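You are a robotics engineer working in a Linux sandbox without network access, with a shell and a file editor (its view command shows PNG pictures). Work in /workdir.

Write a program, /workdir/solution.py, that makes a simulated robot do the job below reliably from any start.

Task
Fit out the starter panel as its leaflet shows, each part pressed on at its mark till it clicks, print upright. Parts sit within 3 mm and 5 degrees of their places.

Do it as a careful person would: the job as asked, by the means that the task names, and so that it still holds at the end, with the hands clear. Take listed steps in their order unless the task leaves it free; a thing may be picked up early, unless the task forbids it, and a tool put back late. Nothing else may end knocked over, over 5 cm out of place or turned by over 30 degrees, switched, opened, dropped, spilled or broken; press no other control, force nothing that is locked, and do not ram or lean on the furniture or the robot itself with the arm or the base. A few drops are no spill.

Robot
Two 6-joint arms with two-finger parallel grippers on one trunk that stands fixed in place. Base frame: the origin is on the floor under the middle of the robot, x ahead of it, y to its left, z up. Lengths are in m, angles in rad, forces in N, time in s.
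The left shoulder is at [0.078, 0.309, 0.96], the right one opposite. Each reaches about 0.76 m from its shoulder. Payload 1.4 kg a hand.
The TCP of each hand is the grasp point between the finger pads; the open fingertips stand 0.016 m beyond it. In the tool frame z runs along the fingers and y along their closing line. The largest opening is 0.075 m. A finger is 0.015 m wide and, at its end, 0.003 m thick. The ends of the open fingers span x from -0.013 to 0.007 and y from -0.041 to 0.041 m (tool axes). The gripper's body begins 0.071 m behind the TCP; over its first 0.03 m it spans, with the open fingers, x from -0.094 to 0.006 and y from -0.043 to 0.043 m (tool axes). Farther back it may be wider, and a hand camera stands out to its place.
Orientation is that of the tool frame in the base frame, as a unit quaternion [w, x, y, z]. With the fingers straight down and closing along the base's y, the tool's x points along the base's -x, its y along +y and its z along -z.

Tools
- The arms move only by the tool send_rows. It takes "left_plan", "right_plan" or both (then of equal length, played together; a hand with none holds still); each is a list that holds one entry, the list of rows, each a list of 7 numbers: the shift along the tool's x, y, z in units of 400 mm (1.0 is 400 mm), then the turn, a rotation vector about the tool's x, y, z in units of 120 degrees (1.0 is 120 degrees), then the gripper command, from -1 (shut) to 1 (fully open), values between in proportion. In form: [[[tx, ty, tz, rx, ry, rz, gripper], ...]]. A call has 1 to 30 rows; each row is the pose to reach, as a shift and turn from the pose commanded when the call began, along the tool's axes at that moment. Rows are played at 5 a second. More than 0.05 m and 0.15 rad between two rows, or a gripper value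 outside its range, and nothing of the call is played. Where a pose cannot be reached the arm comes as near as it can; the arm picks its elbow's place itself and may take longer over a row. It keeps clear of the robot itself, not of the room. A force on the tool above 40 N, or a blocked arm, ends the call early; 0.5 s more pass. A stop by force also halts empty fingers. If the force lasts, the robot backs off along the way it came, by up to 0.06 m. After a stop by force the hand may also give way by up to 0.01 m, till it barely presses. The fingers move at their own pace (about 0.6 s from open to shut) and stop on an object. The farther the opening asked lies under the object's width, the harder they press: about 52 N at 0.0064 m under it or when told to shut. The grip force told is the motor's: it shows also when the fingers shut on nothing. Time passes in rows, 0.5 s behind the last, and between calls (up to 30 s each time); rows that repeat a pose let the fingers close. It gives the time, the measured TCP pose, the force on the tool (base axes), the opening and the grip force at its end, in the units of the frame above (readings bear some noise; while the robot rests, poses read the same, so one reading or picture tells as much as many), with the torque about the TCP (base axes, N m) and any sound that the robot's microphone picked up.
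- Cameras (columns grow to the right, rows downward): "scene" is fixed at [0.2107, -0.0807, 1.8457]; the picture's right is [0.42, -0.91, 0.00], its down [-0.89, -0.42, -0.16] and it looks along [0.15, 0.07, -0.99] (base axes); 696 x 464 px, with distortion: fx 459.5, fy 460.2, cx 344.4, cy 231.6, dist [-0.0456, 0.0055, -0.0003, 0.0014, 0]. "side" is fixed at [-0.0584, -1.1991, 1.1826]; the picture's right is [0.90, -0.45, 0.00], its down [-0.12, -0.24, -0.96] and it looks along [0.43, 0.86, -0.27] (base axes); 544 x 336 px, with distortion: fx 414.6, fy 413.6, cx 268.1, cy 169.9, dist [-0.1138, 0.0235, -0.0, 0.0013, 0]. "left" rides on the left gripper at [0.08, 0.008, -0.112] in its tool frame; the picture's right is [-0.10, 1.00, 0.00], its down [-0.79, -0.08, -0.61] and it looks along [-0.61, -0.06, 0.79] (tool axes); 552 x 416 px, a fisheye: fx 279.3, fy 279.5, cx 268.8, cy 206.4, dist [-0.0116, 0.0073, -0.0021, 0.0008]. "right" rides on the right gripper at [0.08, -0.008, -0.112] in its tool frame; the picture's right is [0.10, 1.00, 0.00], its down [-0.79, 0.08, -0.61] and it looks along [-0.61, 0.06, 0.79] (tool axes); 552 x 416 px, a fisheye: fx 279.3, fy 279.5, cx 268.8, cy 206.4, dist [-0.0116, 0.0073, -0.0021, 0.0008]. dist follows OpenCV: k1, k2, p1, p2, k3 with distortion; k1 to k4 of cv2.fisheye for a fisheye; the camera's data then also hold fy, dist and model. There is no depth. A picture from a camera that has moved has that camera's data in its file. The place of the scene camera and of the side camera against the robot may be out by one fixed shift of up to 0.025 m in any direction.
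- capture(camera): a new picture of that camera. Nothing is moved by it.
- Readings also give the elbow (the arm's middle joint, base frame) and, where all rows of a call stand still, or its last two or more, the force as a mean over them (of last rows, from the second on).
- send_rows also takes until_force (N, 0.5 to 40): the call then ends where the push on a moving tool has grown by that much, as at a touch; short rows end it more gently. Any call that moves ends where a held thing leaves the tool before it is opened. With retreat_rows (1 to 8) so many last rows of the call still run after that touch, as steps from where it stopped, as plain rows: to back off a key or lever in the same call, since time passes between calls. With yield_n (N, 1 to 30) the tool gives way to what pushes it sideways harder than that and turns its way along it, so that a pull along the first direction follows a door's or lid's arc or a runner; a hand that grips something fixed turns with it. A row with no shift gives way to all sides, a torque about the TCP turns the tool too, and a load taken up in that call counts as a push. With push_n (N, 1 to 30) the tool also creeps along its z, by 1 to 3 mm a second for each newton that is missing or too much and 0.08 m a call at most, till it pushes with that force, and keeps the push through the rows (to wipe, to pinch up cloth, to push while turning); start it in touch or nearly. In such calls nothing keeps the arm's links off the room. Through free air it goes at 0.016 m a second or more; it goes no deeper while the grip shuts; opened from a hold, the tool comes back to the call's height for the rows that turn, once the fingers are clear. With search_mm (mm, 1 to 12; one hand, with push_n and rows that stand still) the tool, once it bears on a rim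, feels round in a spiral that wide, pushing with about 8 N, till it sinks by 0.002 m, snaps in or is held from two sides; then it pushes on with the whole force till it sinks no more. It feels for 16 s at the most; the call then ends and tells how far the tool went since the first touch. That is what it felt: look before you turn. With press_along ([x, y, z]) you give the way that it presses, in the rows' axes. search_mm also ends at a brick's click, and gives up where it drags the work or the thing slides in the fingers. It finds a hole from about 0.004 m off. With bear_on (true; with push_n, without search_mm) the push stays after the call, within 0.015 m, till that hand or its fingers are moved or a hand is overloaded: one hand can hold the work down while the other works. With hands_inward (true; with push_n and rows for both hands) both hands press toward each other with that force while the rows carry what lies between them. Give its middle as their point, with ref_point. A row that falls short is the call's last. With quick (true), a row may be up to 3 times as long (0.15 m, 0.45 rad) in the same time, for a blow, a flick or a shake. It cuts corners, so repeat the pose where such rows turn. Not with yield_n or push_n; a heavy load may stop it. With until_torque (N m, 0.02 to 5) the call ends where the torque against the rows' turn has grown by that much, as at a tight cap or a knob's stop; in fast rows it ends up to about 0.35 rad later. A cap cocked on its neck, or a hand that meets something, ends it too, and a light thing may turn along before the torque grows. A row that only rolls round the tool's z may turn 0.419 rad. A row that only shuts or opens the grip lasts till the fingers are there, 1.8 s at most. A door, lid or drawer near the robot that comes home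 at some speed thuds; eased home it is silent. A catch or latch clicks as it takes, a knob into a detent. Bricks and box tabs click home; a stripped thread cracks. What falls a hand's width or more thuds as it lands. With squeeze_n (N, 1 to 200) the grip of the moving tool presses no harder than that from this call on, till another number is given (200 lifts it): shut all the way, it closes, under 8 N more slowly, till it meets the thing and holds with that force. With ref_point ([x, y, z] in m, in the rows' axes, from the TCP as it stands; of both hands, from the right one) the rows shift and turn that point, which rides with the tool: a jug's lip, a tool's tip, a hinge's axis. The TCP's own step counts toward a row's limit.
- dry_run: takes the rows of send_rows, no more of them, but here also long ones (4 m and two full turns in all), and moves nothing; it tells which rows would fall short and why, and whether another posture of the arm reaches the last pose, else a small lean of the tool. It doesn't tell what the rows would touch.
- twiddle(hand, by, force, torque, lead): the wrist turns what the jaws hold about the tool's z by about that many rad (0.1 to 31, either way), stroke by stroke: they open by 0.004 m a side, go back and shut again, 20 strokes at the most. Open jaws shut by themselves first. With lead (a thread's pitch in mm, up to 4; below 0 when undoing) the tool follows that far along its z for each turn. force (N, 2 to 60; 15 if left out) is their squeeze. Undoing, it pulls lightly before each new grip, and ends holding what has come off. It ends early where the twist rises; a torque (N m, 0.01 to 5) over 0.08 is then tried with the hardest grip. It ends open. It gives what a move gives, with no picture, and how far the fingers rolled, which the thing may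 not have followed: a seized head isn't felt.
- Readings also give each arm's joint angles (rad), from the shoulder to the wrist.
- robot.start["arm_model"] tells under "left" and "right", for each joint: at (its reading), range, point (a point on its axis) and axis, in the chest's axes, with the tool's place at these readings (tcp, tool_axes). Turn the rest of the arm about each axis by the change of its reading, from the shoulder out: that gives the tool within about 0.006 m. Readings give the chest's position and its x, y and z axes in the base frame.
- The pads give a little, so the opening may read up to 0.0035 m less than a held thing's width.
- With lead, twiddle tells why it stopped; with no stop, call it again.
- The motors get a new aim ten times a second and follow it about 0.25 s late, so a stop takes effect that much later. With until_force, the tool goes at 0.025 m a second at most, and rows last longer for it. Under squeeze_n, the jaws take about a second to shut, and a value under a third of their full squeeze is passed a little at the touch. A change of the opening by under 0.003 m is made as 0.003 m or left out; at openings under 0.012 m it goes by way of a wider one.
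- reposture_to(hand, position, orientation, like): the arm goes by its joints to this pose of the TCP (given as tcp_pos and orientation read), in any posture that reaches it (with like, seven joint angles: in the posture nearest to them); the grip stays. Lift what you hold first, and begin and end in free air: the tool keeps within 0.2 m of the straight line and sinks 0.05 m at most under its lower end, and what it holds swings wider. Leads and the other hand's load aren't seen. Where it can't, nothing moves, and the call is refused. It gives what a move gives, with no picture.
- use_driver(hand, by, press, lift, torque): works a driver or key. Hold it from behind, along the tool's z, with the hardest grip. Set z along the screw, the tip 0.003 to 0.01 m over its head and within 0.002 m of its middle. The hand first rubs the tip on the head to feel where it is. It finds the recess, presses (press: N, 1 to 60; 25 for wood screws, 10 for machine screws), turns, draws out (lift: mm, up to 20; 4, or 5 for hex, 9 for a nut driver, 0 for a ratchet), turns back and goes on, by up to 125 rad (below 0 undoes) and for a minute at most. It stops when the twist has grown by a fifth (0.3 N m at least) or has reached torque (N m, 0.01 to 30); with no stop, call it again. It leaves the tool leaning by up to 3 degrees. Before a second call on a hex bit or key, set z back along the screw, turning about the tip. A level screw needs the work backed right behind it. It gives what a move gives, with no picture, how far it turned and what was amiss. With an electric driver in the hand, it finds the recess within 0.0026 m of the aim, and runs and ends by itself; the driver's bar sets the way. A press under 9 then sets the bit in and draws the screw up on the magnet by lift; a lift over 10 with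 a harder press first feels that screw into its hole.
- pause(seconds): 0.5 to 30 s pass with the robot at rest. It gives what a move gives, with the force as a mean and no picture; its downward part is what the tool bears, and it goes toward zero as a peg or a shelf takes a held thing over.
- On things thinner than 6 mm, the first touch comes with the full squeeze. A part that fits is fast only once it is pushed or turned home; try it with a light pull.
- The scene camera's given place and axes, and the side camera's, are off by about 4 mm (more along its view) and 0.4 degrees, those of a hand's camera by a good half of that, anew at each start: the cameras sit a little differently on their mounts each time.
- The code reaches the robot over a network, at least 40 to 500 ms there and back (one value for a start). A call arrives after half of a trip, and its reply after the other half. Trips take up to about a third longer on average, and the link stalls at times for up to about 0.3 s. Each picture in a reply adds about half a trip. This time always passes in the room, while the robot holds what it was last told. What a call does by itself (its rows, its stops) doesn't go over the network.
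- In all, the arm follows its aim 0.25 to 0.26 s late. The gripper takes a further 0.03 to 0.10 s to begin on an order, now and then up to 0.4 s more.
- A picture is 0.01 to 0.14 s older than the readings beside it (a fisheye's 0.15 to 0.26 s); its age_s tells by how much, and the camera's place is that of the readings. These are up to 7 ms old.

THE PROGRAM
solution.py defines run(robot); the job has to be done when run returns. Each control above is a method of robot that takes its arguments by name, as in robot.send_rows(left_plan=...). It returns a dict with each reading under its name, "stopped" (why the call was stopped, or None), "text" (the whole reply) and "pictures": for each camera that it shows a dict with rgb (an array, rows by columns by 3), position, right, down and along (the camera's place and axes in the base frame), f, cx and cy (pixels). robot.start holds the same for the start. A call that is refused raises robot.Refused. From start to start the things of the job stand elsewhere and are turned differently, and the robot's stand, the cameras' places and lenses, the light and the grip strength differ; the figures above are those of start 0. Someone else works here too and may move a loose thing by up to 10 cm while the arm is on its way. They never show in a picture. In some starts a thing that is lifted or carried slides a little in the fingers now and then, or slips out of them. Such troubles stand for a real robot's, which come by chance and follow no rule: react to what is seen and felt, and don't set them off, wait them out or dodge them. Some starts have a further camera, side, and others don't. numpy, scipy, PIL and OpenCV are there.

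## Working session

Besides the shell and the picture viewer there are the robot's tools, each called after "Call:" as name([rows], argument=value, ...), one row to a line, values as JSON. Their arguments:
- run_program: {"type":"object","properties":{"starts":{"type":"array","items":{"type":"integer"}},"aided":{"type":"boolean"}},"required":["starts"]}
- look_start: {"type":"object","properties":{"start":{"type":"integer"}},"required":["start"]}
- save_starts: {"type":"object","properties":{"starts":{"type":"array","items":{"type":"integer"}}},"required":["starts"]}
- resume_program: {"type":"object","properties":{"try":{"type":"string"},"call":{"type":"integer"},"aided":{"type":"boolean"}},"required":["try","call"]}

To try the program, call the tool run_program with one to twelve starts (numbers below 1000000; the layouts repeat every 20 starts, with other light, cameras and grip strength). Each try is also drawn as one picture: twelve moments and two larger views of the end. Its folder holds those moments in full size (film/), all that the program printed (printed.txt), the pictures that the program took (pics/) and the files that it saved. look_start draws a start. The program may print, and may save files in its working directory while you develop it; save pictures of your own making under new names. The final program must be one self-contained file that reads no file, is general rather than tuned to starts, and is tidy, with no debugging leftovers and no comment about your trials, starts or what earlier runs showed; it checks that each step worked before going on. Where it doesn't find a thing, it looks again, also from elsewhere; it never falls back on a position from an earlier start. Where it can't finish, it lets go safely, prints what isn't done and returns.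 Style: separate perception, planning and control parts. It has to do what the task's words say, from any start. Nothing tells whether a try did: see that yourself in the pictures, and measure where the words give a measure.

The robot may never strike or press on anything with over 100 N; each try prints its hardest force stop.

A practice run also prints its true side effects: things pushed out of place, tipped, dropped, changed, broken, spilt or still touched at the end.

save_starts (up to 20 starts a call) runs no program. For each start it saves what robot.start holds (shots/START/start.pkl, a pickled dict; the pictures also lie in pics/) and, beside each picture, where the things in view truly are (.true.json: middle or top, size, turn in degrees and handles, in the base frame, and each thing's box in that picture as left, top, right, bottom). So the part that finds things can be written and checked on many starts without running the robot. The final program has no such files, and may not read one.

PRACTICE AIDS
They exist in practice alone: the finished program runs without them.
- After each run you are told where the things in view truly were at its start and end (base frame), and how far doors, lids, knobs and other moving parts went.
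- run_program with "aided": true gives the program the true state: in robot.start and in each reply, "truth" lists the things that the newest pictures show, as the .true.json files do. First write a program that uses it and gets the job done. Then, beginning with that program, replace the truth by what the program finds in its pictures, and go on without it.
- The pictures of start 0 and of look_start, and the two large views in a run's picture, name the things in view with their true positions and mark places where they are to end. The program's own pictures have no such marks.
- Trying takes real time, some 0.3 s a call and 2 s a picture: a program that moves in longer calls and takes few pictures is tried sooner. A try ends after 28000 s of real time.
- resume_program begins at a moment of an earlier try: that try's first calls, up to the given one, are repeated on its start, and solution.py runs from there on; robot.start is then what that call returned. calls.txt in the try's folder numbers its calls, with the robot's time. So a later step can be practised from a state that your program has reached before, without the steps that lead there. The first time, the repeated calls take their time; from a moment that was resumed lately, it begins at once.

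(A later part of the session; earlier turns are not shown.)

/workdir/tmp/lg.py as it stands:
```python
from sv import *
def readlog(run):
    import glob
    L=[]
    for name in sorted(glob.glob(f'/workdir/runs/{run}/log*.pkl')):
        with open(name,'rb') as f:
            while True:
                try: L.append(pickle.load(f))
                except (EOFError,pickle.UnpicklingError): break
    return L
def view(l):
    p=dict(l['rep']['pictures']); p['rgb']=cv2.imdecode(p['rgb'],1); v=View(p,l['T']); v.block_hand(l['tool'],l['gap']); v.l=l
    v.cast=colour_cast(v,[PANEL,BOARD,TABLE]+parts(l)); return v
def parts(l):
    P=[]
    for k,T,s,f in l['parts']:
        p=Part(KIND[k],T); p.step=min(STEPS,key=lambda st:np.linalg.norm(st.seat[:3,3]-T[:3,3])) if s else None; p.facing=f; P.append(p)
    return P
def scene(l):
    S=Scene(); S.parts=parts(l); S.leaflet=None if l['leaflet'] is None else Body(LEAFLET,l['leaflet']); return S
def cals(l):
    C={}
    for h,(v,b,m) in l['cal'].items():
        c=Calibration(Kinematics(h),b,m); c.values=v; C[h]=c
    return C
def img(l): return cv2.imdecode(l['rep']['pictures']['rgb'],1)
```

```bash
cd /workdir; cat src/i_regrasp.py
```

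```text
# =============================================================================
# Planning: which hand takes a part how, and where it sets it down to take it anew
# =============================================================================

HOVER = 0.05
JAW_ROOM, SHOULDER_ROOM, FINGER_SLIP = 14 * MM, 4 * MM, 3 * MM
HARDEST_PRESS = 31.0

# `reach` is the tool's pose in the part's frame before the fingers shut, `grasp` after.
Hold = collections.namedtuple("Hold", "hand reach opening grasp width")
Move = collections.namedtuple("Move", "part hold destination pressing cost")

# Fingers that come in askew turn the part square as they shut: (degrees, change of the tool's pose).
SKEWS = [(0, pose())] + [(abs(angle), shift(PAD) @ pose(about(axis, angle)) @ shift(-PAD))
                         for axis in (X, Z) for angle in (-18, -9, 9, 18)]


def way_out(tools):
    """Upwards, as nearly as the open fingers can leave a part that way."""
    closing = tools[..., :3, 1]
    return unit(Z - closing * closing[..., 2:])


def approach(part, hold, height, aside):
    """A tool pose on the way to a hold: so high over it, and so far towards the part's top."""
    tool = part.T @ shift(aside * Z) @ hold.reach
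    return shift(height * way_out(tool)) @ tool


class Planner:
    """Finds the easiest chain of picks and set-downs that brings one part to a goal."""

    MOVE_COST = 2.0

    def __init__(self, calibrations, obstacles, part, hold=None):
        """`hold` tells how the part is in a hand already."""
        self.spaces = {hand: Space(calibrations[hand], obstacles) for hand in HANDS}
        self.obstacles, self.part, self.hold, self.grasps = obstacles, part, hold, grasps_of(part.kind)
        self.attitude = max(ATTITUDES, key=lambda attitude: attitude[2] @ part.T[2, :3])

    def strain(self, hand, tools, widths, pressing=False, grace=0.0, degrees=0):
        """How awkward each tool pose is for an arm; infinite where it can't be had.  A hold that is already chosen
        gets a `grace` of room, and isn't blamed for being like one that came to nothing."""
        space = self.spaces[hand]
        calibration, openings = space.calibration, self._opening(widths, degrees)
        strain = np.full(len(tools), np.inf)
        index = np.flatnonzero((tools[:, 2, 2] < -0.25) & (np.abs(tools[:, 2, 1]) < 0.7))
        above = tools[index]
        above[:, :3, 3] += HOVER * way_out(above)
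        q, q_above = calibration.joints(tools[index]), calibration.joints(above)
        slack = np.minimum(joint_slack(q), joint_slack(q_above) + 0.03)
        if pressing:
            aims = q - HARDEST_PRESS * calibration.jacobian(q, PAD)[:, 2] / JOINT_STIFFNESS
            slack = np.minimum(slack, joint_slack(aims) + 0.08)
        keep = slack > (0.03 if grace else 0.09)
        if keep.any():
            index, q, q_above, slack = index[keep], q[keep], q_above[keep], slack[keep]
            centres, radii, own = space.spheres(q, openings[index])
            near = own < 0.03
            if near.any():
                own[near] = np.minimum(own[near], space.spheres(q_above[near], openings[index][near])[2])
            ground = room(centres, radii, [BOARD, TABLE], 0.012)
            things = np.minimum(np.maximum(own, own / 4), room(centres, radii, self.obstacles, 0.018))
            cost = np.exp(-ground / (3 * MM)) + 2 * np.exp(-slack / 0.15) + 6 * (1 + tools[index, 2, :3] @ LINE_OF_SIGHT) ** 2
            lean = 1 + tools[index, 2, 2]
            if pressing:
                edges = finger_edges(tools[index], widths[index])
                things = np.minimum(things, room(edges, 0.5 * MM, self.obstacles, 0.018))
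                ground = np.minimum(ground, room(edges - FINGER_SLIP * Z, MM, self.obstacles, 0.012))
                cost += 5 * lean + 70 * lean ** 2 + 3 * np.exp((JOINT_LOW[2] - q[:, 2]) / 0.3)
            else:
                hidden = room(carry(tools[index], np.linspace(HAND_CAMERA, PAD, 10)[1:-1]), 0, self.obstacles, 3 * MM) < 2 * MM
                cost += 1.5 * lean + 3 * hidden
            for tried in [] if grace else self.part.tried:
                cost += 3 * (np.abs(carry(tools[index] - tried, np.array([PAD, HAND_CAMERA]))).max((1, 2)) < 0.025)
            lack = np.maximum(np.maximum(-ground, 0.5 * MM - things), 0)
            cost += 2.5 * np.exp(-things / (4 * MM)) + 6 * lack / MM
            strain[index] = np.where(lack < grace + (0.2 if pressing else 1.2) * MM, cost, np.inf)
        return strain

    def allows(self, hold):
        """Whether a hold, chosen earlier, will still do."""
        tools, widths = (self.part.T @ hold.reach)[None], np.array([hold.opening - JAW_ROOM])
        return np.isfinite(self.strain(hold.hand, tools, widths, grace=2 * MM)[0])

    def can_press(self, seat):
        """Whether the part can be pressed on as it lies in the hand."""
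        return np.isfinite(self._first_move(seat[None], None, 0, True).cost)

    def _table(self, hand, poses, columns, pressing=False):
        """Strain of the chosen grasps (a mask) on the part at each pose."""
        table = np.full((len(poses), len(self.grasps.T)), np.inf, np.float32)
        index = np.flatnonzero(np.broadcast_to(columns, len(self.grasps.T)))
        batch = 2500 // (len(index) + 1) + 1
        for first in range(0, len(poses) if len(index) else 0, batch):
            tools = poses[first:first + batch, None] @ self.grasps.T[index]
            widths = np.tile(self.grasps.width[index], len(tools))
            table[first:first + batch, index] = self.strain(hand, tools.reshape(-1, 4, 4), widths, pressing).reshape(len(tools), -1)
        if pressing:
            table += 80 * np.hypot(*carry(self.grasps.T, PAD[None])[:, 0, :2].T)
        return table

    def picks(self):
        """For each hand and grasp, the cost of taking the part from where it is, and the skew to do it with."""
        picks = {}
        for hand in HANDS:
            costs = []
            for degrees, skew in SKEWS:
                tools, openings = self.part.T @ self.grasps.T @ skew, self._opening(self.grasps.width, degrees)
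                cost = self.strain(hand, tools, self.grasps.width, degrees=degrees) + self.grasps.cost + self.MOVE_COST
                index = np.flatnonzero(np.isfinite(cost))
                if degrees and len(index):
                    clear = room(hand_centres(tools[index], openings[index]), HAND_MARGINS, [self.part], 5 * MM)
                    cost[index] += np.where(clear > 1.5 * MM, 1.5 + 0.1 * degrees + 2 * np.exp(-clear / (2 * MM)), np.inf)
                costs.append(cost)
            picks[hand] = np.min(costs, 0), np.argmin(costs, 0)
        return picks

    @staticmethod
    def _opening(width, degrees):
        return np.minimum(width + JAW_ROOM + 0.4 * MM * degrees, FULL_GAP)

    @property
    def easiest_pick(self):
        return self.MOVE_COST if self.hold else min(costs.min() for costs, _ in self.picks.values())

    def easiest_press(self, hand, seat):
        return self._table(hand, self._twins(seat), True, True).min()

    def _twins(self, T):
        """The poses in which the part looks the same as in this one."""
        return np.array([T, T @ HALF_TURN][:1 + self.part.kind.symmetric])

    def _usable(self, hand):
        """The grasps that a first move may have."""
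        return False if self.hold else np.isfinite(self.picks[hand][0])

    def _first_move(self, poses, tables, to_go, pressing):
        """The best move to one of some poses, each with a cost that is still to come."""
        if self.hold:
            widths, grace = np.full(len(poses), self.hold.width), (1 if pressing else 3) * MM
            costs = to_go + self.strain(self.hold.hand, poses @ self.hold.grasp, widths, pressing, grace)
            return Move(self.part, self.hold, poses[costs.argmin()], pressing, costs.min() + self.MOVE_COST)
        moves = []
        for hand, (picks, skews) in self.picks.items():
            costs = picks + tables[hand] + to_go[:, None]
            row, column = np.unravel_index(costs.argmin(), costs.shape)
            grasp, width, (degrees, skew) = self.grasps.T[column], self.grasps.width[column], SKEWS[skews[column]]
            hold = Hold(hand, grasp @ skew, self._opening(width, degrees), grasp, width)
            moves.append(Move(self.part, hold, poses[row], pressing, costs.min()))
        return min(moves, key=lambda move: move.cost)

    def resting_poses(self, attitudes, count=12):
        """Poses on free spots of the board, and their costs for being cramped or for having been tried."""
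        shape = self.part.shape
        spots = np.array([(side * x, y, BOARD_Z) for side in SIDES
                          for x in np.arange(0.135, 0.331, 0.015) for y in np.arange(-0.165, 0.1, 0.015)])
        free = room(spots[:, None] + 0.01 * Z, 0, self.obstacles, 0.1)
        merit = np.minimum(free, 0.08) - 0.1 * remoteness(spots)
        poses = []
        for number in range(count):
            spot = spots[merit.argmax()]
            merit[np.linalg.norm(spots - spot, axis=1) < 0.07] = -1
            for attitude, yaw in itertools.product(attitudes, range(10 * (number % 3), 360, 30)):
                T = pose(about(Z, yaw) @ attitude, spot) @ shift(-shape.middle)
                poses.append(shift((BOARD_Z - apply(T, shape.corners)[:, 2].min()) * Z) @ T)
        poses = np.array(poses)
        points = carry(poses, shape.edge_points[::3])
        gaps = room(points, 0, self.obstacles)
        keep = (gaps > 8 * MM) & (BOARD.distance(points * (1.01, 1.02, 0) + BOARD_Z * Z).max(1) < 0.1 * MM)
        keep[gaps.argmax()] = True
        costs = 3 * np.exp(-gaps / (8 * MM))
        for T in self.part.visited:
            for twin in self._twins(T):
                costs += 4 * (np.abs(points - apply(twin, shape.edge_points[::3])).max((1, 2)) < 0.02)
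        return poses[keep], costs[keep]

    def towards(self, seat):
        """The next move that brings the part towards being pressed on at a seat; its cost is infinite if none does."""
        goals = self._twins(seat)
        ends = {hand: self._table(hand, goals, True, True) for hand in HANDS}
        best = self._first_move(goals, ends, np.zeros(len(goals)), True)
        floor = min(ends[hand].min() for hand in HANDS) + self.easiest_pick
        detour = self.MOVE_COST + max(len(self.part.visited) - 3, 0)
        for stops, attitudes in ((1, ATTITUDES[:1]), (2, [np.eye(3), self.attitude]), (3, ATTITUDES[:5])):
            if np.isinf(floor) or best.cost < floor + stops * (detour + 2.5):
                break
            poses, cramped = self.resting_poses(attitudes)
            tables = {hand: self._table(hand, poses, self._usable(hand) | np.isfinite(ends[hand]).any(0) | (stops > 1))
                      for hand in HANDS}
            ahead = {hand: ends[hand].min(0) for hand in HANDS}
            for _ in range(stops):
                to_go = cramped + detour + np.min([(tables[hand] + (self.grasps.cost + ahead[hand])).min(1) for hand in HANDS], 0)
                ahead = {hand: np.minimum(ahead[hand], (tables[hand] + to_go[:, None]).min(0)) for hand in HANDS}
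            best = min(best, self._first_move(poses, tables, to_go, False), key=lambda move: move.cost)
        return best

    def aside(self, seat):
        """The move that sets the part down on a free and handy spot, standing if it can, and not next to a seat."""
        poses, costs = self.resting_poses([np.eye(3), self.attitude])
        tables = {hand: self._table(hand, poses, self._usable(hand)) for hand in HANDS}
        spots = poses[:, :3, 3]
        costs += 10 * remoteness(spots) + 5 * (poses[:, 2, 2] < 0.9) + 30 * np.maximum(0.18 - np.linalg.norm(spots - seat[:3, 3], axis=1), 0)
        return self._first_move(poses, tables, costs, False)

    def onward(self, step):
        """Towards a step's seat if the part is the one for it and its print has been read, else aside."""
        return self.towards(step.seat) if self.part.kind is step.kind and self.part.print_known else self.aside(step.seat)


def remoteness(points):
    """How far points are from the places beside the panel where the hands work best."""
    return np.hypot(np.abs(points[:, 0]) - 0.22, points[:, 1] + 0.03)


def plan_seat(scene, step, seat):
    """A seat on a rail as it suits the part to its left, and how much farther left the part could go."""
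    if seat[2, 3] > 2 * RAIL_SEAT * MM:
        return seat, np.inf
    edges = [(part.corners[:, 0].max() + apply(part.step.seat, part.shape.high)[0]) / 2
             for part in scene.fitted if abs(part.middle[1] - seat[1, 3]) < 0.02 and part.middle[0] < seat[0, 3]]
    limit = max(edges + [FIXED_STOP[1] * MM]) - apply(seat, step.kind.shape.corners)[:, 0].min()
    aside = np.clip(limit + 0.1 * MM, -0.3 * MM, 0.9 * MM)
    return shift(aside * X) @ seat, aside - limit


def plan_step(calibrations, scene, step, spared=()):
    """The next move for a step of the leaflet, or None.  It may be that of another part: one that is in the
    way, or that this step would shut in.  `spared` are parts that were already moved for such a reason."""
    def planner(part, *without, more=()):
        return Planner(calibrations, scene.obstacles(part, *without) + list(more), part)

    def shut_in(other):
        return planner(other, more=[ghost]).easiest_pick > max(planner(other).easiest_pick + 1, 6)

    def hinders(other, part):
        hand, rest = HANDS[int(part.middle[0] > 0)], [loose for loose in scene.loose if loose is not other]
        return planner(part, *rest).easiest_press(hand, seat) > planner(part, *scene.loose).easiest_press(hand, seat) + 5

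    def first_aside(parts):
        moves = (planner(part).aside(seat) for part in parts)
        return next((move for move in moves if np.isfinite(move.cost)), None)

    kind, seat = step.kind, step.seat
    ghost = Body(kind.shape, seat)
    others = [part for part in scene.loose if part not in spared]
    candidates = [part for part in scene.loose if overlap(part, [ghost]) > MM] or [part for part in scene.loose if part.kind is kind]
    if not candidates:
        return None
    move = first_aside(other for other in nearby(ghost, others, 0.12) if other.kind is not kind and shut_in(other))
    if move:
        return move
    move = min((planner(part).onward(step) for part in candidates), key=lambda move: move.cost + 10 * (not move.part.print_known))
    if not (move.pressing and move.cost < 12):
        move = first_aside(other for other in nearby(ghost, others, 0.15) if other is not move.part and hinders(other, move.part)) or move
    if np.isfinite(move.cost):
        return move
    crowd = [(np.isinf(planner(part, other).easiest_pick), other.distance(part.middle), other)
             for part in candidates for other in nearby(part, others, 0.08) + nearby(ghost, others, 0.15) if other is not part]
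    return first_aside(other for *_, other in sorted(crowd, key=lambda entry: entry[:2]))
```

```bash
cd /workdir; cat src/g_scene.py; cat src/h_planning.py
```

```text
# =============================================================================
# Perception: what is known to be where
# =============================================================================

WHOLE_TABLE = np.array([(-0.53, -0.27), (0.53, 0.29)])
UNSURVEYED = Body(Shape([box("unknown", 1100, 560, (-17, 85))], spacing=1), pose())
LEAFLET_ROOM = Body(Shape([box("unknown", 700, (0, 250), (-30, 310))], spacing=1), pose(about(X, -30), (0, 0.13, 0)))


class Scene:
    """The parts and the leaflet, as the pictures so far show them."""

    KNOCK = np.diag([6 * MM] * 3 + [0.012] * 3) ** 2

    def __init__(self):
        self.parts, self.leaflet, self.landmarks = [], None, [PANEL, BOARD]

    @property
    def loose(self):
        return [part for part in self.parts if not part.step]

    @property
    def fitted(self):
        return [part for part in self.parts if part.step]

    @property
    def missing(self):
        """One kind for each part whose place isn't known."""
        wanted = collections.Counter(step.kind for step in STEPS)
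        return list((wanted - collections.Counter(part.kind for part in self.parts)).elements())

    @property
    def open_steps(self):
        return [step for step in STEPS if not self.fitted_for(step)]

    def fitted_for(self, step):
        return next((part for part in self.parts if part.step is step), None)

    def obstacles(self, *without):
        """Fitted parts count as being right on their seats, which is truer than any picture shows them."""
        return [PANEL, self.leaflet or LEAFLET_ROOM] + [
            Body(part.shape, part.step.seat) if part.step else part for part in self.parts if part not in without]

    def backdrop(self, *without):
        return [PANEL, BOARD, TABLE] + [part for part in self.parts if part not in without]

    def register(self, view, doubt):
        """Correct a view's pose by the landmarks in it; gives the fit, and whether it holds."""
        others = [body for body in self.backdrop() if body not in self.landmarks]
        for covariance, least in ((doubt, 0.42), (doubt + self.KNOCK, 0.52)):
            fit = Fit([view], self.landmarks, others, view.T, covariance)
            view.match = fit.match
            if fit.match > least:
                view.T = inverse(fit.G) @ view.T
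                break
        view.cast = colour_cast(view, self.backdrop())
        return fit, fit.match > least

    def confirm(self, views, part, doubt=1.0):
        """Whether views show a part about where it is thought to be; if so, its pose is brought up to date.
        Its paint counts for little, since the hand may shade it."""
        trial, farther = copy.copy(part), copy.copy(part)
        merit = verify(views, trial, self.backdrop(part), doubt, 0.15)
        if merit < 0.62 and not part.step:
            other = verify(views, farther, self.backdrop(part), 3 * doubt, 0.15) - 0.06
            merit, trial = (other, farther) if other > merit else (merit, trial)
        note("      confirm", part.kind.name, "%.2f" % merit, "moved %.1f %.1f" % tuple(np.array(apart(part.T @ shift(part.shape.middle), trial.T @ shift(part.shape.middle))) * (1000, 1)))
        if merit > 0.4:
            part.T = trial.T
            orient(best_views(views, part, 6), part, nearby(part, self.backdrop()))
        return merit > 0.4

    def shown(self, view, part):
        """The share of a part that lies in a view and isn't behind other things."""
        rays = unit(0.7 * part.corners + 0.3 * part.middle - view.eye)
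        return (view.sees(part.corners) & (cast([part] + self.backdrop(part), view.eye, rays, True)[2] == 0)).mean()

    def plain_in(self, view, part):
        """Whether a view is near enough to a part, and free enough of other things, to tell if it is there."""
        return vantage(view, part.middle) > 4 and self.shown(view, part) > 0.8

    def strays(self, view, point):
        """The loose parts near a point that a view ought to show and doesn't."""
        return [part for part in self.loose if part.distance(point) < 0.18 and self.plain_in(view, part)
                and verify([view], copy.copy(part), self.backdrop(part), 1.0, 0.15) < 0.27]

    def track_load(self, view, tool, part):
        """Fit a held part, which may have slid between the pads, most likely downwards; tells whether it shows there."""
        others, pad = nearby(part, self.backdrop()), tool @ shift(PAD)
        ways = np.pad([np.cross(LINE_OF_SIGHT, Y), LINE_OF_SIGHT, tool[2, :3] * (1, 0, 1)], ((0, 0), (0, 3))).T * MM
        fits = [Fit([view], [part], others, pad, (ways * np.square(slides)) @ ways.T + np.diag([0, 0.6 * MM, 0, 0.012, swing, 0.012]) ** 2)
                for *slides, swing in ((1.2, 0.5, 0, 0.012), (1.2, 0.5, 6, 0.012), (8, 4, 6, 0.25))]
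        fit = fits[np.argmax([fit.match - handicap for fit, handicap in zip(fits, (0, 0.05, 0.2))])]
        note("      load", ["%.2f" % f.match for f in fits], fit.twist * 1000)
        if fit.match > 0.3:
            part.T = fit.G @ part.T
        return fit.match > 0.3

    def revise(self, views, area, least=0.58):
        """Forget the loose parts that new views don't bear out, and search an area for the missing ones: first as
        parts are laid out, then as they may have fallen, for which the views have to bear them out that well."""
        for part in self.loose:
            if sum(self.plain_in(view, part) for view in views) >= 2 and not self.confirm(views, part):
                self.parts.remove(part)
        for search in [(min(least, 0.47), usual_attitudes)] * 2 + [(least, lambda kind: ATTITUDES, (0, 0.008, 0.015, 0.038))]:
            if self.missing:
                self.parts += find_parts(views, self.missing, self.backdrop() + [self.leaflet] * bool(self.leaflet), *area, *search)

    def leave_behind(self, change):
        """The panel has slid on its board, so that all else seems to have moved by this change."""
        self.landmarks = [PANEL]
        for body in self.loose + [self.leaflet] * bool(self.leaflet):
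            body.T = change @ body.T


# =============================================================================
# Planning: room for the hand, ways through the air, viewpoints and grasps
# =============================================================================

PAD = np.array([0.5, 0, 10]) * MM
PAD_POINTS = np.array([(x, 0, z) for z in (15, 12, 9, 6, 3, 0) for x in np.linspace(max(z - 19, -10), 5, 4)]) * MM
HAND_MARGINS = HAND_RADII + 0.04 * np.maximum(np.linalg.norm(HAND_CENTRES - PAD, axis=1) - 0.01, 0)
BEAM_MARGINS = HAND_RADII + np.where(HAND_CENTRES[:, 0] > 0.02, 5 * MM, 15 * MM)
HAND_CAMERA = np.array([0.08, 0, -0.112])
LINE_OF_SIGHT = unit(PAD - HAND_CAMERA)


def carry(T, points):
    """Points of a frame as the world sees them, for a batch of that frame's poses."""
    return points @ np.swapaxes(T[..., :3, :3], -1, -2) + T[..., None, :3, 3]


def hand_centres(tools, gaps):
    return carry(tools, HAND_CENTRES + np.multiply.outer(gaps, HAND_SIDES[:, None] * Y / 2))


def finger_edges(tools, gaps):
    """Points along the edges of the fingers' inner faces."""
    return carry(tools, FINGER_EDGES * (1, 0, 1) + np.multiply.outer(gaps, FINGER_EDGES * Y / 2))


def room(centres, radii, bodies, enough=0.03):
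    """For each set of spheres, the least distance to the bodies, counted up to `enough`."""
    least = np.full(centres.shape[:-1], enough)
    points, radii, flat = centres.reshape(-1, 3), np.broadcast_to(radii, least.shape).ravel(), least.reshape(-1)
    bottoms = points[:, 2] - radii - enough
    for body in bodies:
        corners = body.corners
        low, high = corners.min(0), corners.max(0)
        near = np.flatnonzero(bottoms < high[2])
        for k in (0, 1):
            near = near[np.abs(points[near, k] - (low[k] + high[k]) / 2) - radii[near] < enough + (high[k] - low[k]) / 2]
        if len(near):
            flat[near] = np.minimum(flat[near], body.distance(points[near]) - radii[near])
    return least.min(-1)


class Space:
    """What one arm has to keep clear of."""

    def __init__(self, calibration, obstacles):
        self.calibration, self.obstacles = calibration, obstacles

    def spheres(self, q, gaps):
        """The arm's spheres in the world, their radii, and their room from the robot's own body."""
        kinematics = self.calibration.kinematics
        links, radii = kinematics.link_spheres(q)
        nominal = kinematics.forward(q)
        centres = np.concatenate([hand_centres(nominal, gaps), links], 1)
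        own = room(centres, np.r_[BEAM_MARGINS, radii + 5 * MM], [Body(SHOULDER_BEAM, pose())])
        return carry(self.calibration.tool(q) @ np.linalg.inv(nominal), centres), np.r_[HAND_MARGINS, radii], own

    def clearance(self, q, gap, load=None):
        """Room round the arm, and round a load (a body in the tool frame), for a batch of readings."""
        centres, radii, own = self.spheres(q, gap)
        if load is not None:
            points = apply(load.T, load.shape.edge_points[::3])
            centres = np.concatenate([centres, carry(self.calibration.tool(q), points)], 1)
            radii = np.r_[radii, np.zeros(len(points))]
        return np.minimum(own + 0.01, room(centres, radii, self.obstacles + [BOARD, TABLE], 0.04))

    def raised(self, q, height):
        """Readings that have the hand higher and drawn in a little, turned as little as may be."""
        weights = np.array([1, 1, 1, 0.1, 0.1, 0.1])[:, None]
        for _ in range(3):
            jacobian = self.calibration.kinematics.jacobian(q, PAD) * weights
            stiff = 1e-3 + 3e-4 / np.maximum(np.minimum(q - JOINT_LOW, JOINT_HIGH - q), 0.01) ** 2
            step = np.linalg.solve(jacobian.T @ jacobian + np.diag(stiff), jacobian[2] * height / 3)
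            q = np.clip(q + step, JOINT_LOW + 0.05, JOINT_HIGH - 0.05)
        return q

    def route(self, start, goal, gap, load=None):
        """Waypoints of a short way with room to spare, or None."""
        def tips(q):
            return carry(self.calibration.kinematics.forward(q), np.array([PAD, (0.08, 0, -0.11), (-0.09, 0, -0.06)]))

        def shortfall(points):
            q = np.vstack([np.linspace(a, b, int(np.abs(b - a).max() / 0.04) + 2) for a, b in zip(points, points[1:])])
            away = np.linalg.norm(tips(q)[:, None] - tips(ends), axis=-1).max(-1)
            wanted = np.minimum((at_ends - 2 * MM + 0.15 * away).min(1), 0.028)
            clearance = self.clearance(q, gap, load)
            return (wanted - clearance).max(), clearance.min()

        ends = np.array([start, goal])
        at_ends = self.clearance(ends, gap, load)
        ups, downs = ([self.raised(q, height) for height in (0.03, 0.07, 0.12, 0.2)] for q in ends)
        ways = [[]] + [[q] for q in ups + downs] + [[a, b] for a in ups for b in downs]
        random = np.random.default_rng(0)
        detours = []
        for _ in range(60):
            a, b = ups[random.integers(3)], downs[random.integers(3)]
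            middle = self.raised(a + random.random(6) * (b - a) + random.normal(0, 0.3, 6), 0.05)
            detours += [[a, middle, b], [middle]]
        best = (np.inf, None)
        for group in (ways, detours):
            for way in sorted(group, key=lambda way: np.abs(np.diff([start, *way, goal], axis=0)).max(1).sum()):
                lack, least = shortfall([start, *way, goal])
                if lack <= 0:
                    return [*way, goal]
                if lack < best[0] and least > min(at_ends.min(), 0.012) - 4 * MM:
                    best = (lack, [*way, goal])
        return best[1]

    def viewpoints(self, point, distance, gap=FULL_GAP):
        """Readings from which the camera sees a point clear of the fingers, and the lines of sight."""
        sight = unit(np.array([-0.22, 0, 1]))
        T = np.tile(np.eye(4), (len(VIEW_TURNS), 1, 1))
        T[:, :3, :3] = VIEW_TURNS
        T[:, :3, 3] = point - VIEW_TURNS @ (distance * sight + self.calibration.mount[:3, 3])
        q = self.calibration.joints(T)
        keep = np.flatnonzero(joint_slack(q) > 0.08)
        if len(keep):
            keep = keep[self.clearance(q[keep], gap) > 0.025]
        return q[keep], VIEW_TURNS[keep] @ sight


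VIEW_TURNS = np.array([about(Z, heading) @ about(X, 180 - lean) @ about(Z, roll)
                       for lean in (0, 15, 30, 45) for heading in range(0, 360, 30 if lean else 360)
                       for roll in range(0, 360, 30)])


# Joints stick and then slip by at least a certain step, and end that step with some scatter.
LEAST_STEPS = np.array([1.5, 9, 8, 4, 5, 4]) * 0.001
STEP_SCATTER = np.array([1.3, 3, 4, 2.5, 1.7, 1.7]) * 0.001
JOINT_SETS = np.array(list(itertools.product((0, 1), repeat=6)))
SHOULDER, LIGHT_JOINTS = np.eye(6)[1], np.array([1, 0, 0, 1, 1, 0])
PLAIN_WEIGHTS = np.diag([1, 1, 1, 0.04, 0.04, 0.04])


def plan_nudge(jacobian, error):
    """The joint steps that best make up a small error; the fewer joints move, the less it scatters."""
    steps = np.linalg.pinv(jacobian * JOINT_SETS[:, None]) @ error * JOINT_SETS
    steps = np.sign(steps) * np.clip(np.abs(steps), LEAST_STEPS, 0.05)
    misses = ((error - steps @ jacobian.T) ** 2).sum(1) + 0.6 * JOINT_SETS @ ((STEP_SCATTER * jacobian) ** 2).sum(0)
    return steps[misses.argmin()]


def sliding_weights(jacobian, height, levers):
    """Weights for a twist that count how far a point ends off sideways when the shoulder has made up its height."""
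    weights = np.diag([1.0, 1, height, *levers])
    weights[:2, 2] = -jacobian[:2, 1] / jacobian[2, 1]
    return weights


class Grasps:
    """All the ways to pinch one kind of part: tool poses in its frame, widths, and how poor each hold is."""

    def __init__(self, shape):
        self.shape = shape
        self.lo, self.hi = shape.lo[:shape.solids], shape.hi[:shape.solids]
        volumes = (self.hi - self.lo).prod(1)
        self.balance = volumes @ (self.lo + self.hi) / 2 / volumes.sum()
        found, spacing = [], min(3 * MM, shape.size.min() / 6)
        for axis in range(3):
            first = np.roll(np.eye(3), axis - 1, 0)
            turns = np.array([about(np.eye(3)[axis], angle) @ first @ about(Z, flip)
                              for angle in np.arange(0, 360, 7.5 if axis == 1 else 15) for flip in (0, 180)])
            tried = []
            for index in np.flatnonzero(volumes > 0.22 * volumes.max()):
                unserved = turns
                for inset in (9.5 * MM, 4.5 * MM):
                    served = np.zeros(len(unserved), bool)
                    for place in self._pad_places(index, axis, inset):
                        if len(unserved) and all(np.abs(place - other).max() > spacing for other in tried):
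                            tried.append(place)
                            found.append(self._pinch(axis, place, unserved))
                            served |= np.isfinite(found[-1][2])
                    unserved = unserved[~served | (axis == 1) & (unserved[:, 2, 2] < -0.65)]
        T, width, cost = (np.concatenate(column) for column in zip(*found))
        self.T, self.width, self.cost = (column[np.isfinite(cost)] for column in (T, width, cost))

    def _pad_places(self, index, axis, inset):
        """Spots on a box's faces across an axis: in their middle, as near to each side as a fingertip gets when
        the part lies on that side, and on the rims of a narrow face, where a finger is clear of the next part."""
        low, high = self.lo[index], self.hi[index]
        spots = [[(a + b) / 2, a + inset, b - inset] + [a, b] * int(b - a < 13 * MM) for a, b in zip(low, high)]
        spots[axis] = [0]
        return map(np.array, itertools.product(*spots))

    def _pinch(self, axis, place, turns):
        plane = [k for k in range(3) if k != axis]
        T = np.array([pose(R, place - R @ PAD) for R in turns])
        pads = carry(T, PAD_POINTS)[:, :, None, plane]
        covered = ((pads > self.lo[:, plane]) & (pads < self.hi[:, plane])).all(3)
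        upper = np.where(covered, self.hi[:, axis], -1).max(2)
        lower = np.where(covered, self.lo[:, axis], 1).min(2)
        top, bottom = upper.max(1, keepdims=True), lower.min(1, keepdims=True)
        contact = ((upper > top - MM) & (lower < bottom + MM)).mean(1)
        T[:, axis, 3] = (top + bottom)[:, 0] / 2
        width = (top - bottom)[:, 0]
        clear = room(hand_centres(T, width + 16 * MM), HAND_MARGINS, [Body(self.shape, pose())], 8 * MM)
        x, _, z = np.moveaxis(carry(np.linalg.inv(T), self.shape.corners) - HAND_CAMERA, -1, 0)
        unseen = (np.abs(np.arctan2(-x, z) - 0.45) > 0.48).mean(1)
        cost = (1.5 * (1 - contact) + 15 * np.linalg.norm((place - self.balance)[plane]) + 2 * np.exp(-clear / (2 * MM))
                + 4 * unseen * (self.shape.radius > 0.08))
        return T, width, np.where((contact > 0.3) & (clear > 0.9 * MM) & (width > 5 * MM) & (width < 60 * MM), cost, np.inf)


@functools.lru_cache(maxsize=None)
def grasps_of(kind):
    return Grasps(kind.shape)
```

```bash
cd /workdir/tmp; cat q4.py | head -40; cat u3.py; python q4.py 028_start177 325,345 | cut -c1-220
```

```text
from lg import *
np.set_printoptions(precision=1,formatter={'float':lambda x:'%5.1f'%x})
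def world(L):
    c=[t for t in L[0]['rep']['truth'] if t['name']=='rail contactor'][0]['centre']
    E=[t for l in L[-40:] for t in l['rep'].get('truth',[]) if t['name']=='rail contactor']
    return pose(about(Z,-90),(c[0]+.055,c[1]-.185,.7368))
def trace(L,a,b):
    last=None
    for l in L[:b+1]:
        if 'step' in l: step=STEPS[l['step']]
        if 'held_T' in l: last=l
        if l['n']<a or last is None: continue
        seat=step.seat; h=last['cam']; c=cals(last)[h]; T=last['held_T']; r=l['rep']
        tr=[t for t in r.get('truth',[]) if NAMES.get(t['name']) is step.kind]
        t=min(tr,key=lambda t:np.linalg.norm(apply(inverse(W),t['centre'])-apply(T,step.kind.shape.middle))) if tr else None
        TR=['true',(apply(inverse(W),t['centre'])-apply(seat,step.kind.shape.middle))*1000,t.get('yaw'),t.get('tilt')] if t else []
        if 'T' in l:
            print(l['n'],'  seen',(T[:3,3]-seat[:3,3])*1000,*TR,r.get('heard','')); continue
        e=l.get('follow') or l.get('nudge'); q=e[4] if e else np.delete(r[h+'_joint angles'],2)
        T=last['tool']@inverse(c.tool(last['q'],0,last['torques']))@c.tool(q,0,l['tq'])@inverse(last['tool'])@T
        J=c.jacobian(q,apply(inverse(last['tool']),last['held_T'][:3,3]))[:3]
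        print(l['n'],'f' if 'follow' in l else 'n' if 'nudge' in l else ' ','read',(T[:3,3]-seat[:3,3])*1000,*TR,'ask %.0f'%(l['tq']@np.linalg.pinv(J))[2],'Fz %.0f'%r[h+'_wrist_force'][2],r.get('heard',''),(r['stopped'] or '')[:50])
if __name__=='__main__':
  for s in sys.argv[1:]:
    if 'start' in s:
        L=readlog(s); W=world(L); continue
    trace(L,*map(int,s.split(','))); print()
import sys,glob,json,numpy as np
from PIL import Image,ImageDraw
run=sys.argv[1]; a,b,step=map(int,sys.argv[2].split(',')); cols=int(sys.argv[3]); w=1656//cols; h=w*416//552
fs=sorted(glob.glob(f'/workdir/runs/{run}/pics/*.png'),key=lambda f:int(f.split('/')[-1].split('_')[0]))
idx=list(range(len(fs)))[a:b or None:step]
M=Image.new('RGB',(w*cols,h*-(-len(idx)//cols)))
for i,k in enumerate(idx):
    f=fs[k]; im=Image.open(f).convert('RGB').resize((w,h),Image.LANCZOS); ImageDraw.Draw(im).text((2,2),'%d %s'%(k,f.split('/')[-1]),fill=(255,255,0)); M.paste(im,(i%cols*w,i//cols*h))
M.save('/workdir/tmp/a.png')
325 f read [-288.2 -34.3  53.7] true [-258.7 -17.0 -32.3] -33.0 90 ask 0 Fz -2  
326   seen [-288.5 -29.8  10.1] true [-258.7 -17.0 -32.3] -33.0 90 
327 f read [-287.9 -33.1  18.4] true [-258.7 -17.0 -32.3] -33.0 90 ask 0 Fz 2  
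328   seen [-288.5 -29.8  10.1] true [-258.7 -17.0 -32.3] -33.0 90 
329 f read [-290.3 -34.1   3.2] true [-258.7 -17.0 -32.3] -33.0 90 ask 0 Fz 2  
330   read [-291.9 -34.3   3.6] true [-259.7 -17.0 -32.3] 155.0 90 ask 0 Fz 0  
331 f read [-291.6 -33.3  55.5] true [-258.7 -16.0  18.7] 164.0 90 ask 0 Fz -5  
332   seen [-290.3 -33.4  54.9] true [-259.7 -16.0  18.7] 164.0 90 
333 f read [-365.7 -34.0  57.3] true [-309.7 -26.0  -7.3] 100.0 27 ask 0 Fz -1  
334 f read [-364.5 -34.0  54.0] true [-308.7 -26.0  -8.3] 100.0 28 ask 0 Fz 26  
335   read [-363.7 -33.6  57.0] true [-308.7 -26.0  -8.3] 100.0 28 ask 0 Fz 4  
336   read [-364.0 -33.6  58.0] true [-308.7 -26.0  -8.3] 100.0 28 ask 0 Fz 1  
337 f read [-364.0 -33.0 109.0] true [-307.7 -24.0  41.7] 99.0 25 ask 0 Fz -4  
338   seen [-290.3 -33.4  54.9] true [-307.7 -24.0  41.7] 99.0 25 
339   read [-279.0 -114.1 115.2] true [-286.7 -57.0  57.7] -171.0 17 ask 0 Fz 1  
340 f read [-222.4 -18.5  57.7] true [-276.7 -19.0  -7.3] -91.0 24 ask 0 Fz 5  
341 f read [-224.2 -16.8  57.2] true [-276.7 -19.0  -7.3] -89.0 27 ask 0 Fz 24  
342   read [-224.1 -16.5  60.4] true [-276.7 -19.0  -7.3] -89.0 28 ask 0 Fz 3  
343   read [-223.1 -16.7  61.3] true [-276.7 -19.0  -7.3] -89.0 28 ask 0 Fz 1  
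344 f read [-223.7 -14.7 112.1] true [-277.7 -16.0  42.7] -89.0 28 ask 0 Fz -5  
345   seen [-290.3 -33.4  54.9] true [-277.7 -16.0  42.7] -89.0 28 
```

```bash
cd /workdir; grep -n "STEP\|then" runs/028_start177/out.txt | sed -n 1,30p | cut -c1-230; cd tmp; cat sh.py; cat lg.py
```

```text
2:STEP 0 wide breaker left down cost 20.5 at [-176.1  164.2   14.4] up [ 1.  -0.1 -0.1] z [ 0.4  0.5 -0.8] pad [ 22.  -35.5  23. ] y [0. 0. 1.] # 75 cpu 18 min 3
7:   then False 15.7 [-225.    23.1   32.2] z [-0.7 -0.  -0.7]
11:STEP 0 wide breaker left down cost 12.5 at [-225.6   55.9   32.4] up [ 0. -1.  0.] z [ 0.  0. -1.] pad [ 0.   0.  36.5] y [-1.  0. -0.] # 100 cpu 21 min 4
16:   then False 12.2 [-261.9   60.    32.2] z [-0.  0. -1.]
19:STEP 0 wide breaker left down cost 10.0 at [-225.3   56.5   31.6] up [-0. -1. -0.] z [-0.9  0.  -0.5] pad [  0.  -30.5  16. ] y [-1. -0. -0.] # 118 cpu 23 min 4
24:   then False 7.6 [-225.    60.    -7.8] z [-0.5 -0.  -0.9]
28:STEP 0 wide breaker left press cost 3.5 at [-223.9   55.    29.3] up [ 0. -0.  1.] z [ 0.  0. -1.] pad [ 0.   0.  56.6] y [-1. -0.  0.] # 140 cpu 24 min 5
33:   then True 2.9 [-57.8  72.    0.4] z [-0. -0. -1.]
48:STEP 1 narrow breaker left press cost 5.1 at [-325.6   65.    29.7] up [0. 0. 1.] z [ 0.  0. -1.] pad [ 4.3  0.  56.6] y [0. 1. 0.] # 179 cpu 25 min 7
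53:   then True 3.6 [-22.   72.    0.4] z [-0. -0. -1.]
67:STEP 2 narrow breaker left press cost 5.5 at [-325.5  -55.    29.5] up [-0.  0.  1.] z [-0.  0. -1.] pad [ 4.3  0.  56.6] y [0. 1. 0.] # 209 cpu 27 min 8
72:   then True 3.7 [-3.8 72.   0.4] z [ 0.  0. -1.]
85:STEP 3 timer left down cost 9.4 at [-400.7   78.9   -0.7] up [ 1.   0.1 -0.1] z [ 0.1 -0.  -1. ] pad [ 0.   0.  56.3] y [ 0. -1. -0.] # 232 cpu 28 min 8
90:   then False 8.3 [-240.    24.9    3.1] z [ 0. -0. -1.]
93:STEP 3 timer left down cost 9.2 at [-238.    55.6    2.7] up [1. 0. 0.] z [ 0.  0. -1.] pad [ 0.   0.  56.3] y [ 0. -1. -0.] # 250 cpu 30 min 9
98:   then False 8.1 [-222.4   29.6    3.1] z [ 0. -0. -1.]
102:STEP 3 timer left down cost 9.2 at [-239.8   55.5    2.7] up [ 1. -0. -0.] z [-0. -0. -1.] pad [ 0.   0.  56.3] y [ 0. -1. -0.] # 269 cpu 31 min 10
107:   then False 8.1 [-257.6   29.6    3.1] z [-0. -0. -1.]
110:STEP 3 timer left down cost 9.2 at [-241.    54.7    3.3] up [ 1.  0. -0.] z [-0. -0. -1.] pad [ 0.   0.  56.3] y [ 0. -1. -0.] # 288 cpu 33 min 10
115:   then False 8.1 [-209.6   42.4    3.1] z [-0. -0. -1.]
118:STEP 3 timer left down cost 9.5 at [-238.2   55.6    3. ] up [ 1.  0. -0.] z [ 0.1 -0.1 -1. ] pad [ 0.   0.  56.3] y [ 0. -1. -0.] # 306 cpu 34 min 11
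123:   then False 8.3 [-270.4   42.4    3.1] z [-0.1 -0.1 -1. ]
126:STEP 3 timer left down cost 19.7 at [-243.    55.2    3.7] up [ 1. -0.  0.] z [-0.1 -0.1 -1. ] pad [ 0.   0.  56.3] y [ 0. -1. -0.] # 324 cpu 36 min 11
131:   then False 20.4 [-349.6   38.9    3.1] z [-0.1 -0.  -1. ]
172:STEP 5 end stop right down cost 17.9 at [ 338.3 -132.1   -2.5] up [-1.  0. -0.] z [-0.  -0.1 -1. ] pad [-4.7  0.  19.4] y [0. 1. 0.] # 468 cpu 47 min 19
177:   then False 16.4 [313.8 -75.   -3. ] z [-0.1 -0.  -1. ]
180:STEP 5 end stop right down cost 13.8 at [326.7 -81.4  -3. ] up [-1.  0. -0.] z [-0.7 -0.  -0.7] pad [-4.8  0.  22.9] y [ 0. -1.  0.] # 487 cpu 60 min 20
185:   then False 7.5 [330.  -75.   -7.8] z [-0.7 -0.  -0.7]
188:STEP 5 end stop right press cost 4.7 at [323.1 -81.3   8.4] up [-0.  0.  1.] z [ 0.   0.3 -1. ] pad [ 0.   0.  19.5] y [1. 0. 0.] # 507 cpu 70 min 21
193:   then True 3.8 [60.7 72.   0.4] z [-0.   0.3 -1. ]
from lg import *
# usage: run n[,n...] : pictures with overlay of load (or all parts)
def pic(l,ov=True,crop=None,scale=1):
    v=view(l); P=parts(l); B=[P[l['load']]] if l['load'] is not None else P
    if crop is None: crop=(0,0,552,416)
    if ov and B: return overlay(v,B,[PANEL]+[p for p in P if p not in B],crop,scale)
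    x,y,w,h=crop; return cv2.resize(img(l)[y:y+h,x:x+w],None,fx=scale,fy=scale,interpolation=cv2.INTER_CUBIC)
if __name__=='__main__':
    ims=[];lab=[]; crop=None; scale=1; cols=3
    for a in sys.argv[1:]:
        if a=='z': crop=(156,110,240,240); scale=1.6; cols=4; continue
        if 'start' in a: L=readlog(a); continue
        for n in a.split(','):
            ov=not n.endswith('r'); n=int(n.strip('r'))
            while 'T' not in L[n]: n+=1
            ims.append(pic(L[n],ov,crop,scale)); lab.append(n)
    mont(ims,min(cols,len(ims)),labels=lab)
from sv import *
def readlog(run):
    import glob
    L=[]
    for name in sorted(glob.glob(f'/workdir/runs/{run}/log*.pkl')):
        with open(name,'rb') as f:
            while True:
                try: L.append(pickle.load(f))
                except (EOFError,pickle.UnpicklingError): break
    return L
def view(l):
    p=dict(l['rep']['pictures']); p['rgb']=cv2.imdecode(p['rgb'],1); v=View(p,l['T']); v.block_hand(l['tool'],l['gap']); v.l=l
    v.cast=colour_cast(v,[PANEL,BOARD,TABLE]+parts(l)); return v
def parts(l):
    P=[]
    for k,T,s,f in l['parts']:
        p=Part(KIND[k],T); p.step=min(STEPS,key=lambda st:np.linalg.norm(st.seat[:3,3]-T[:3,3])) if s else None; p.facing=f; P.append(p)
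    return P
def scene(l):
    S=Scene(); S.parts=parts(l); S.leaflet=None if l['leaflet'] is None else Body(LEAFLET,l['leaflet']); return S
def cals(l):
    C={}
    for h,(v,b,m) in l['cal'].items():
        c=Calibration(Kinematics(h),b,m); c.values=v; C[h]=c
    return C
def img(l): return cv2.imdecode(l['rep']['pictures']['rgb'],1)
```

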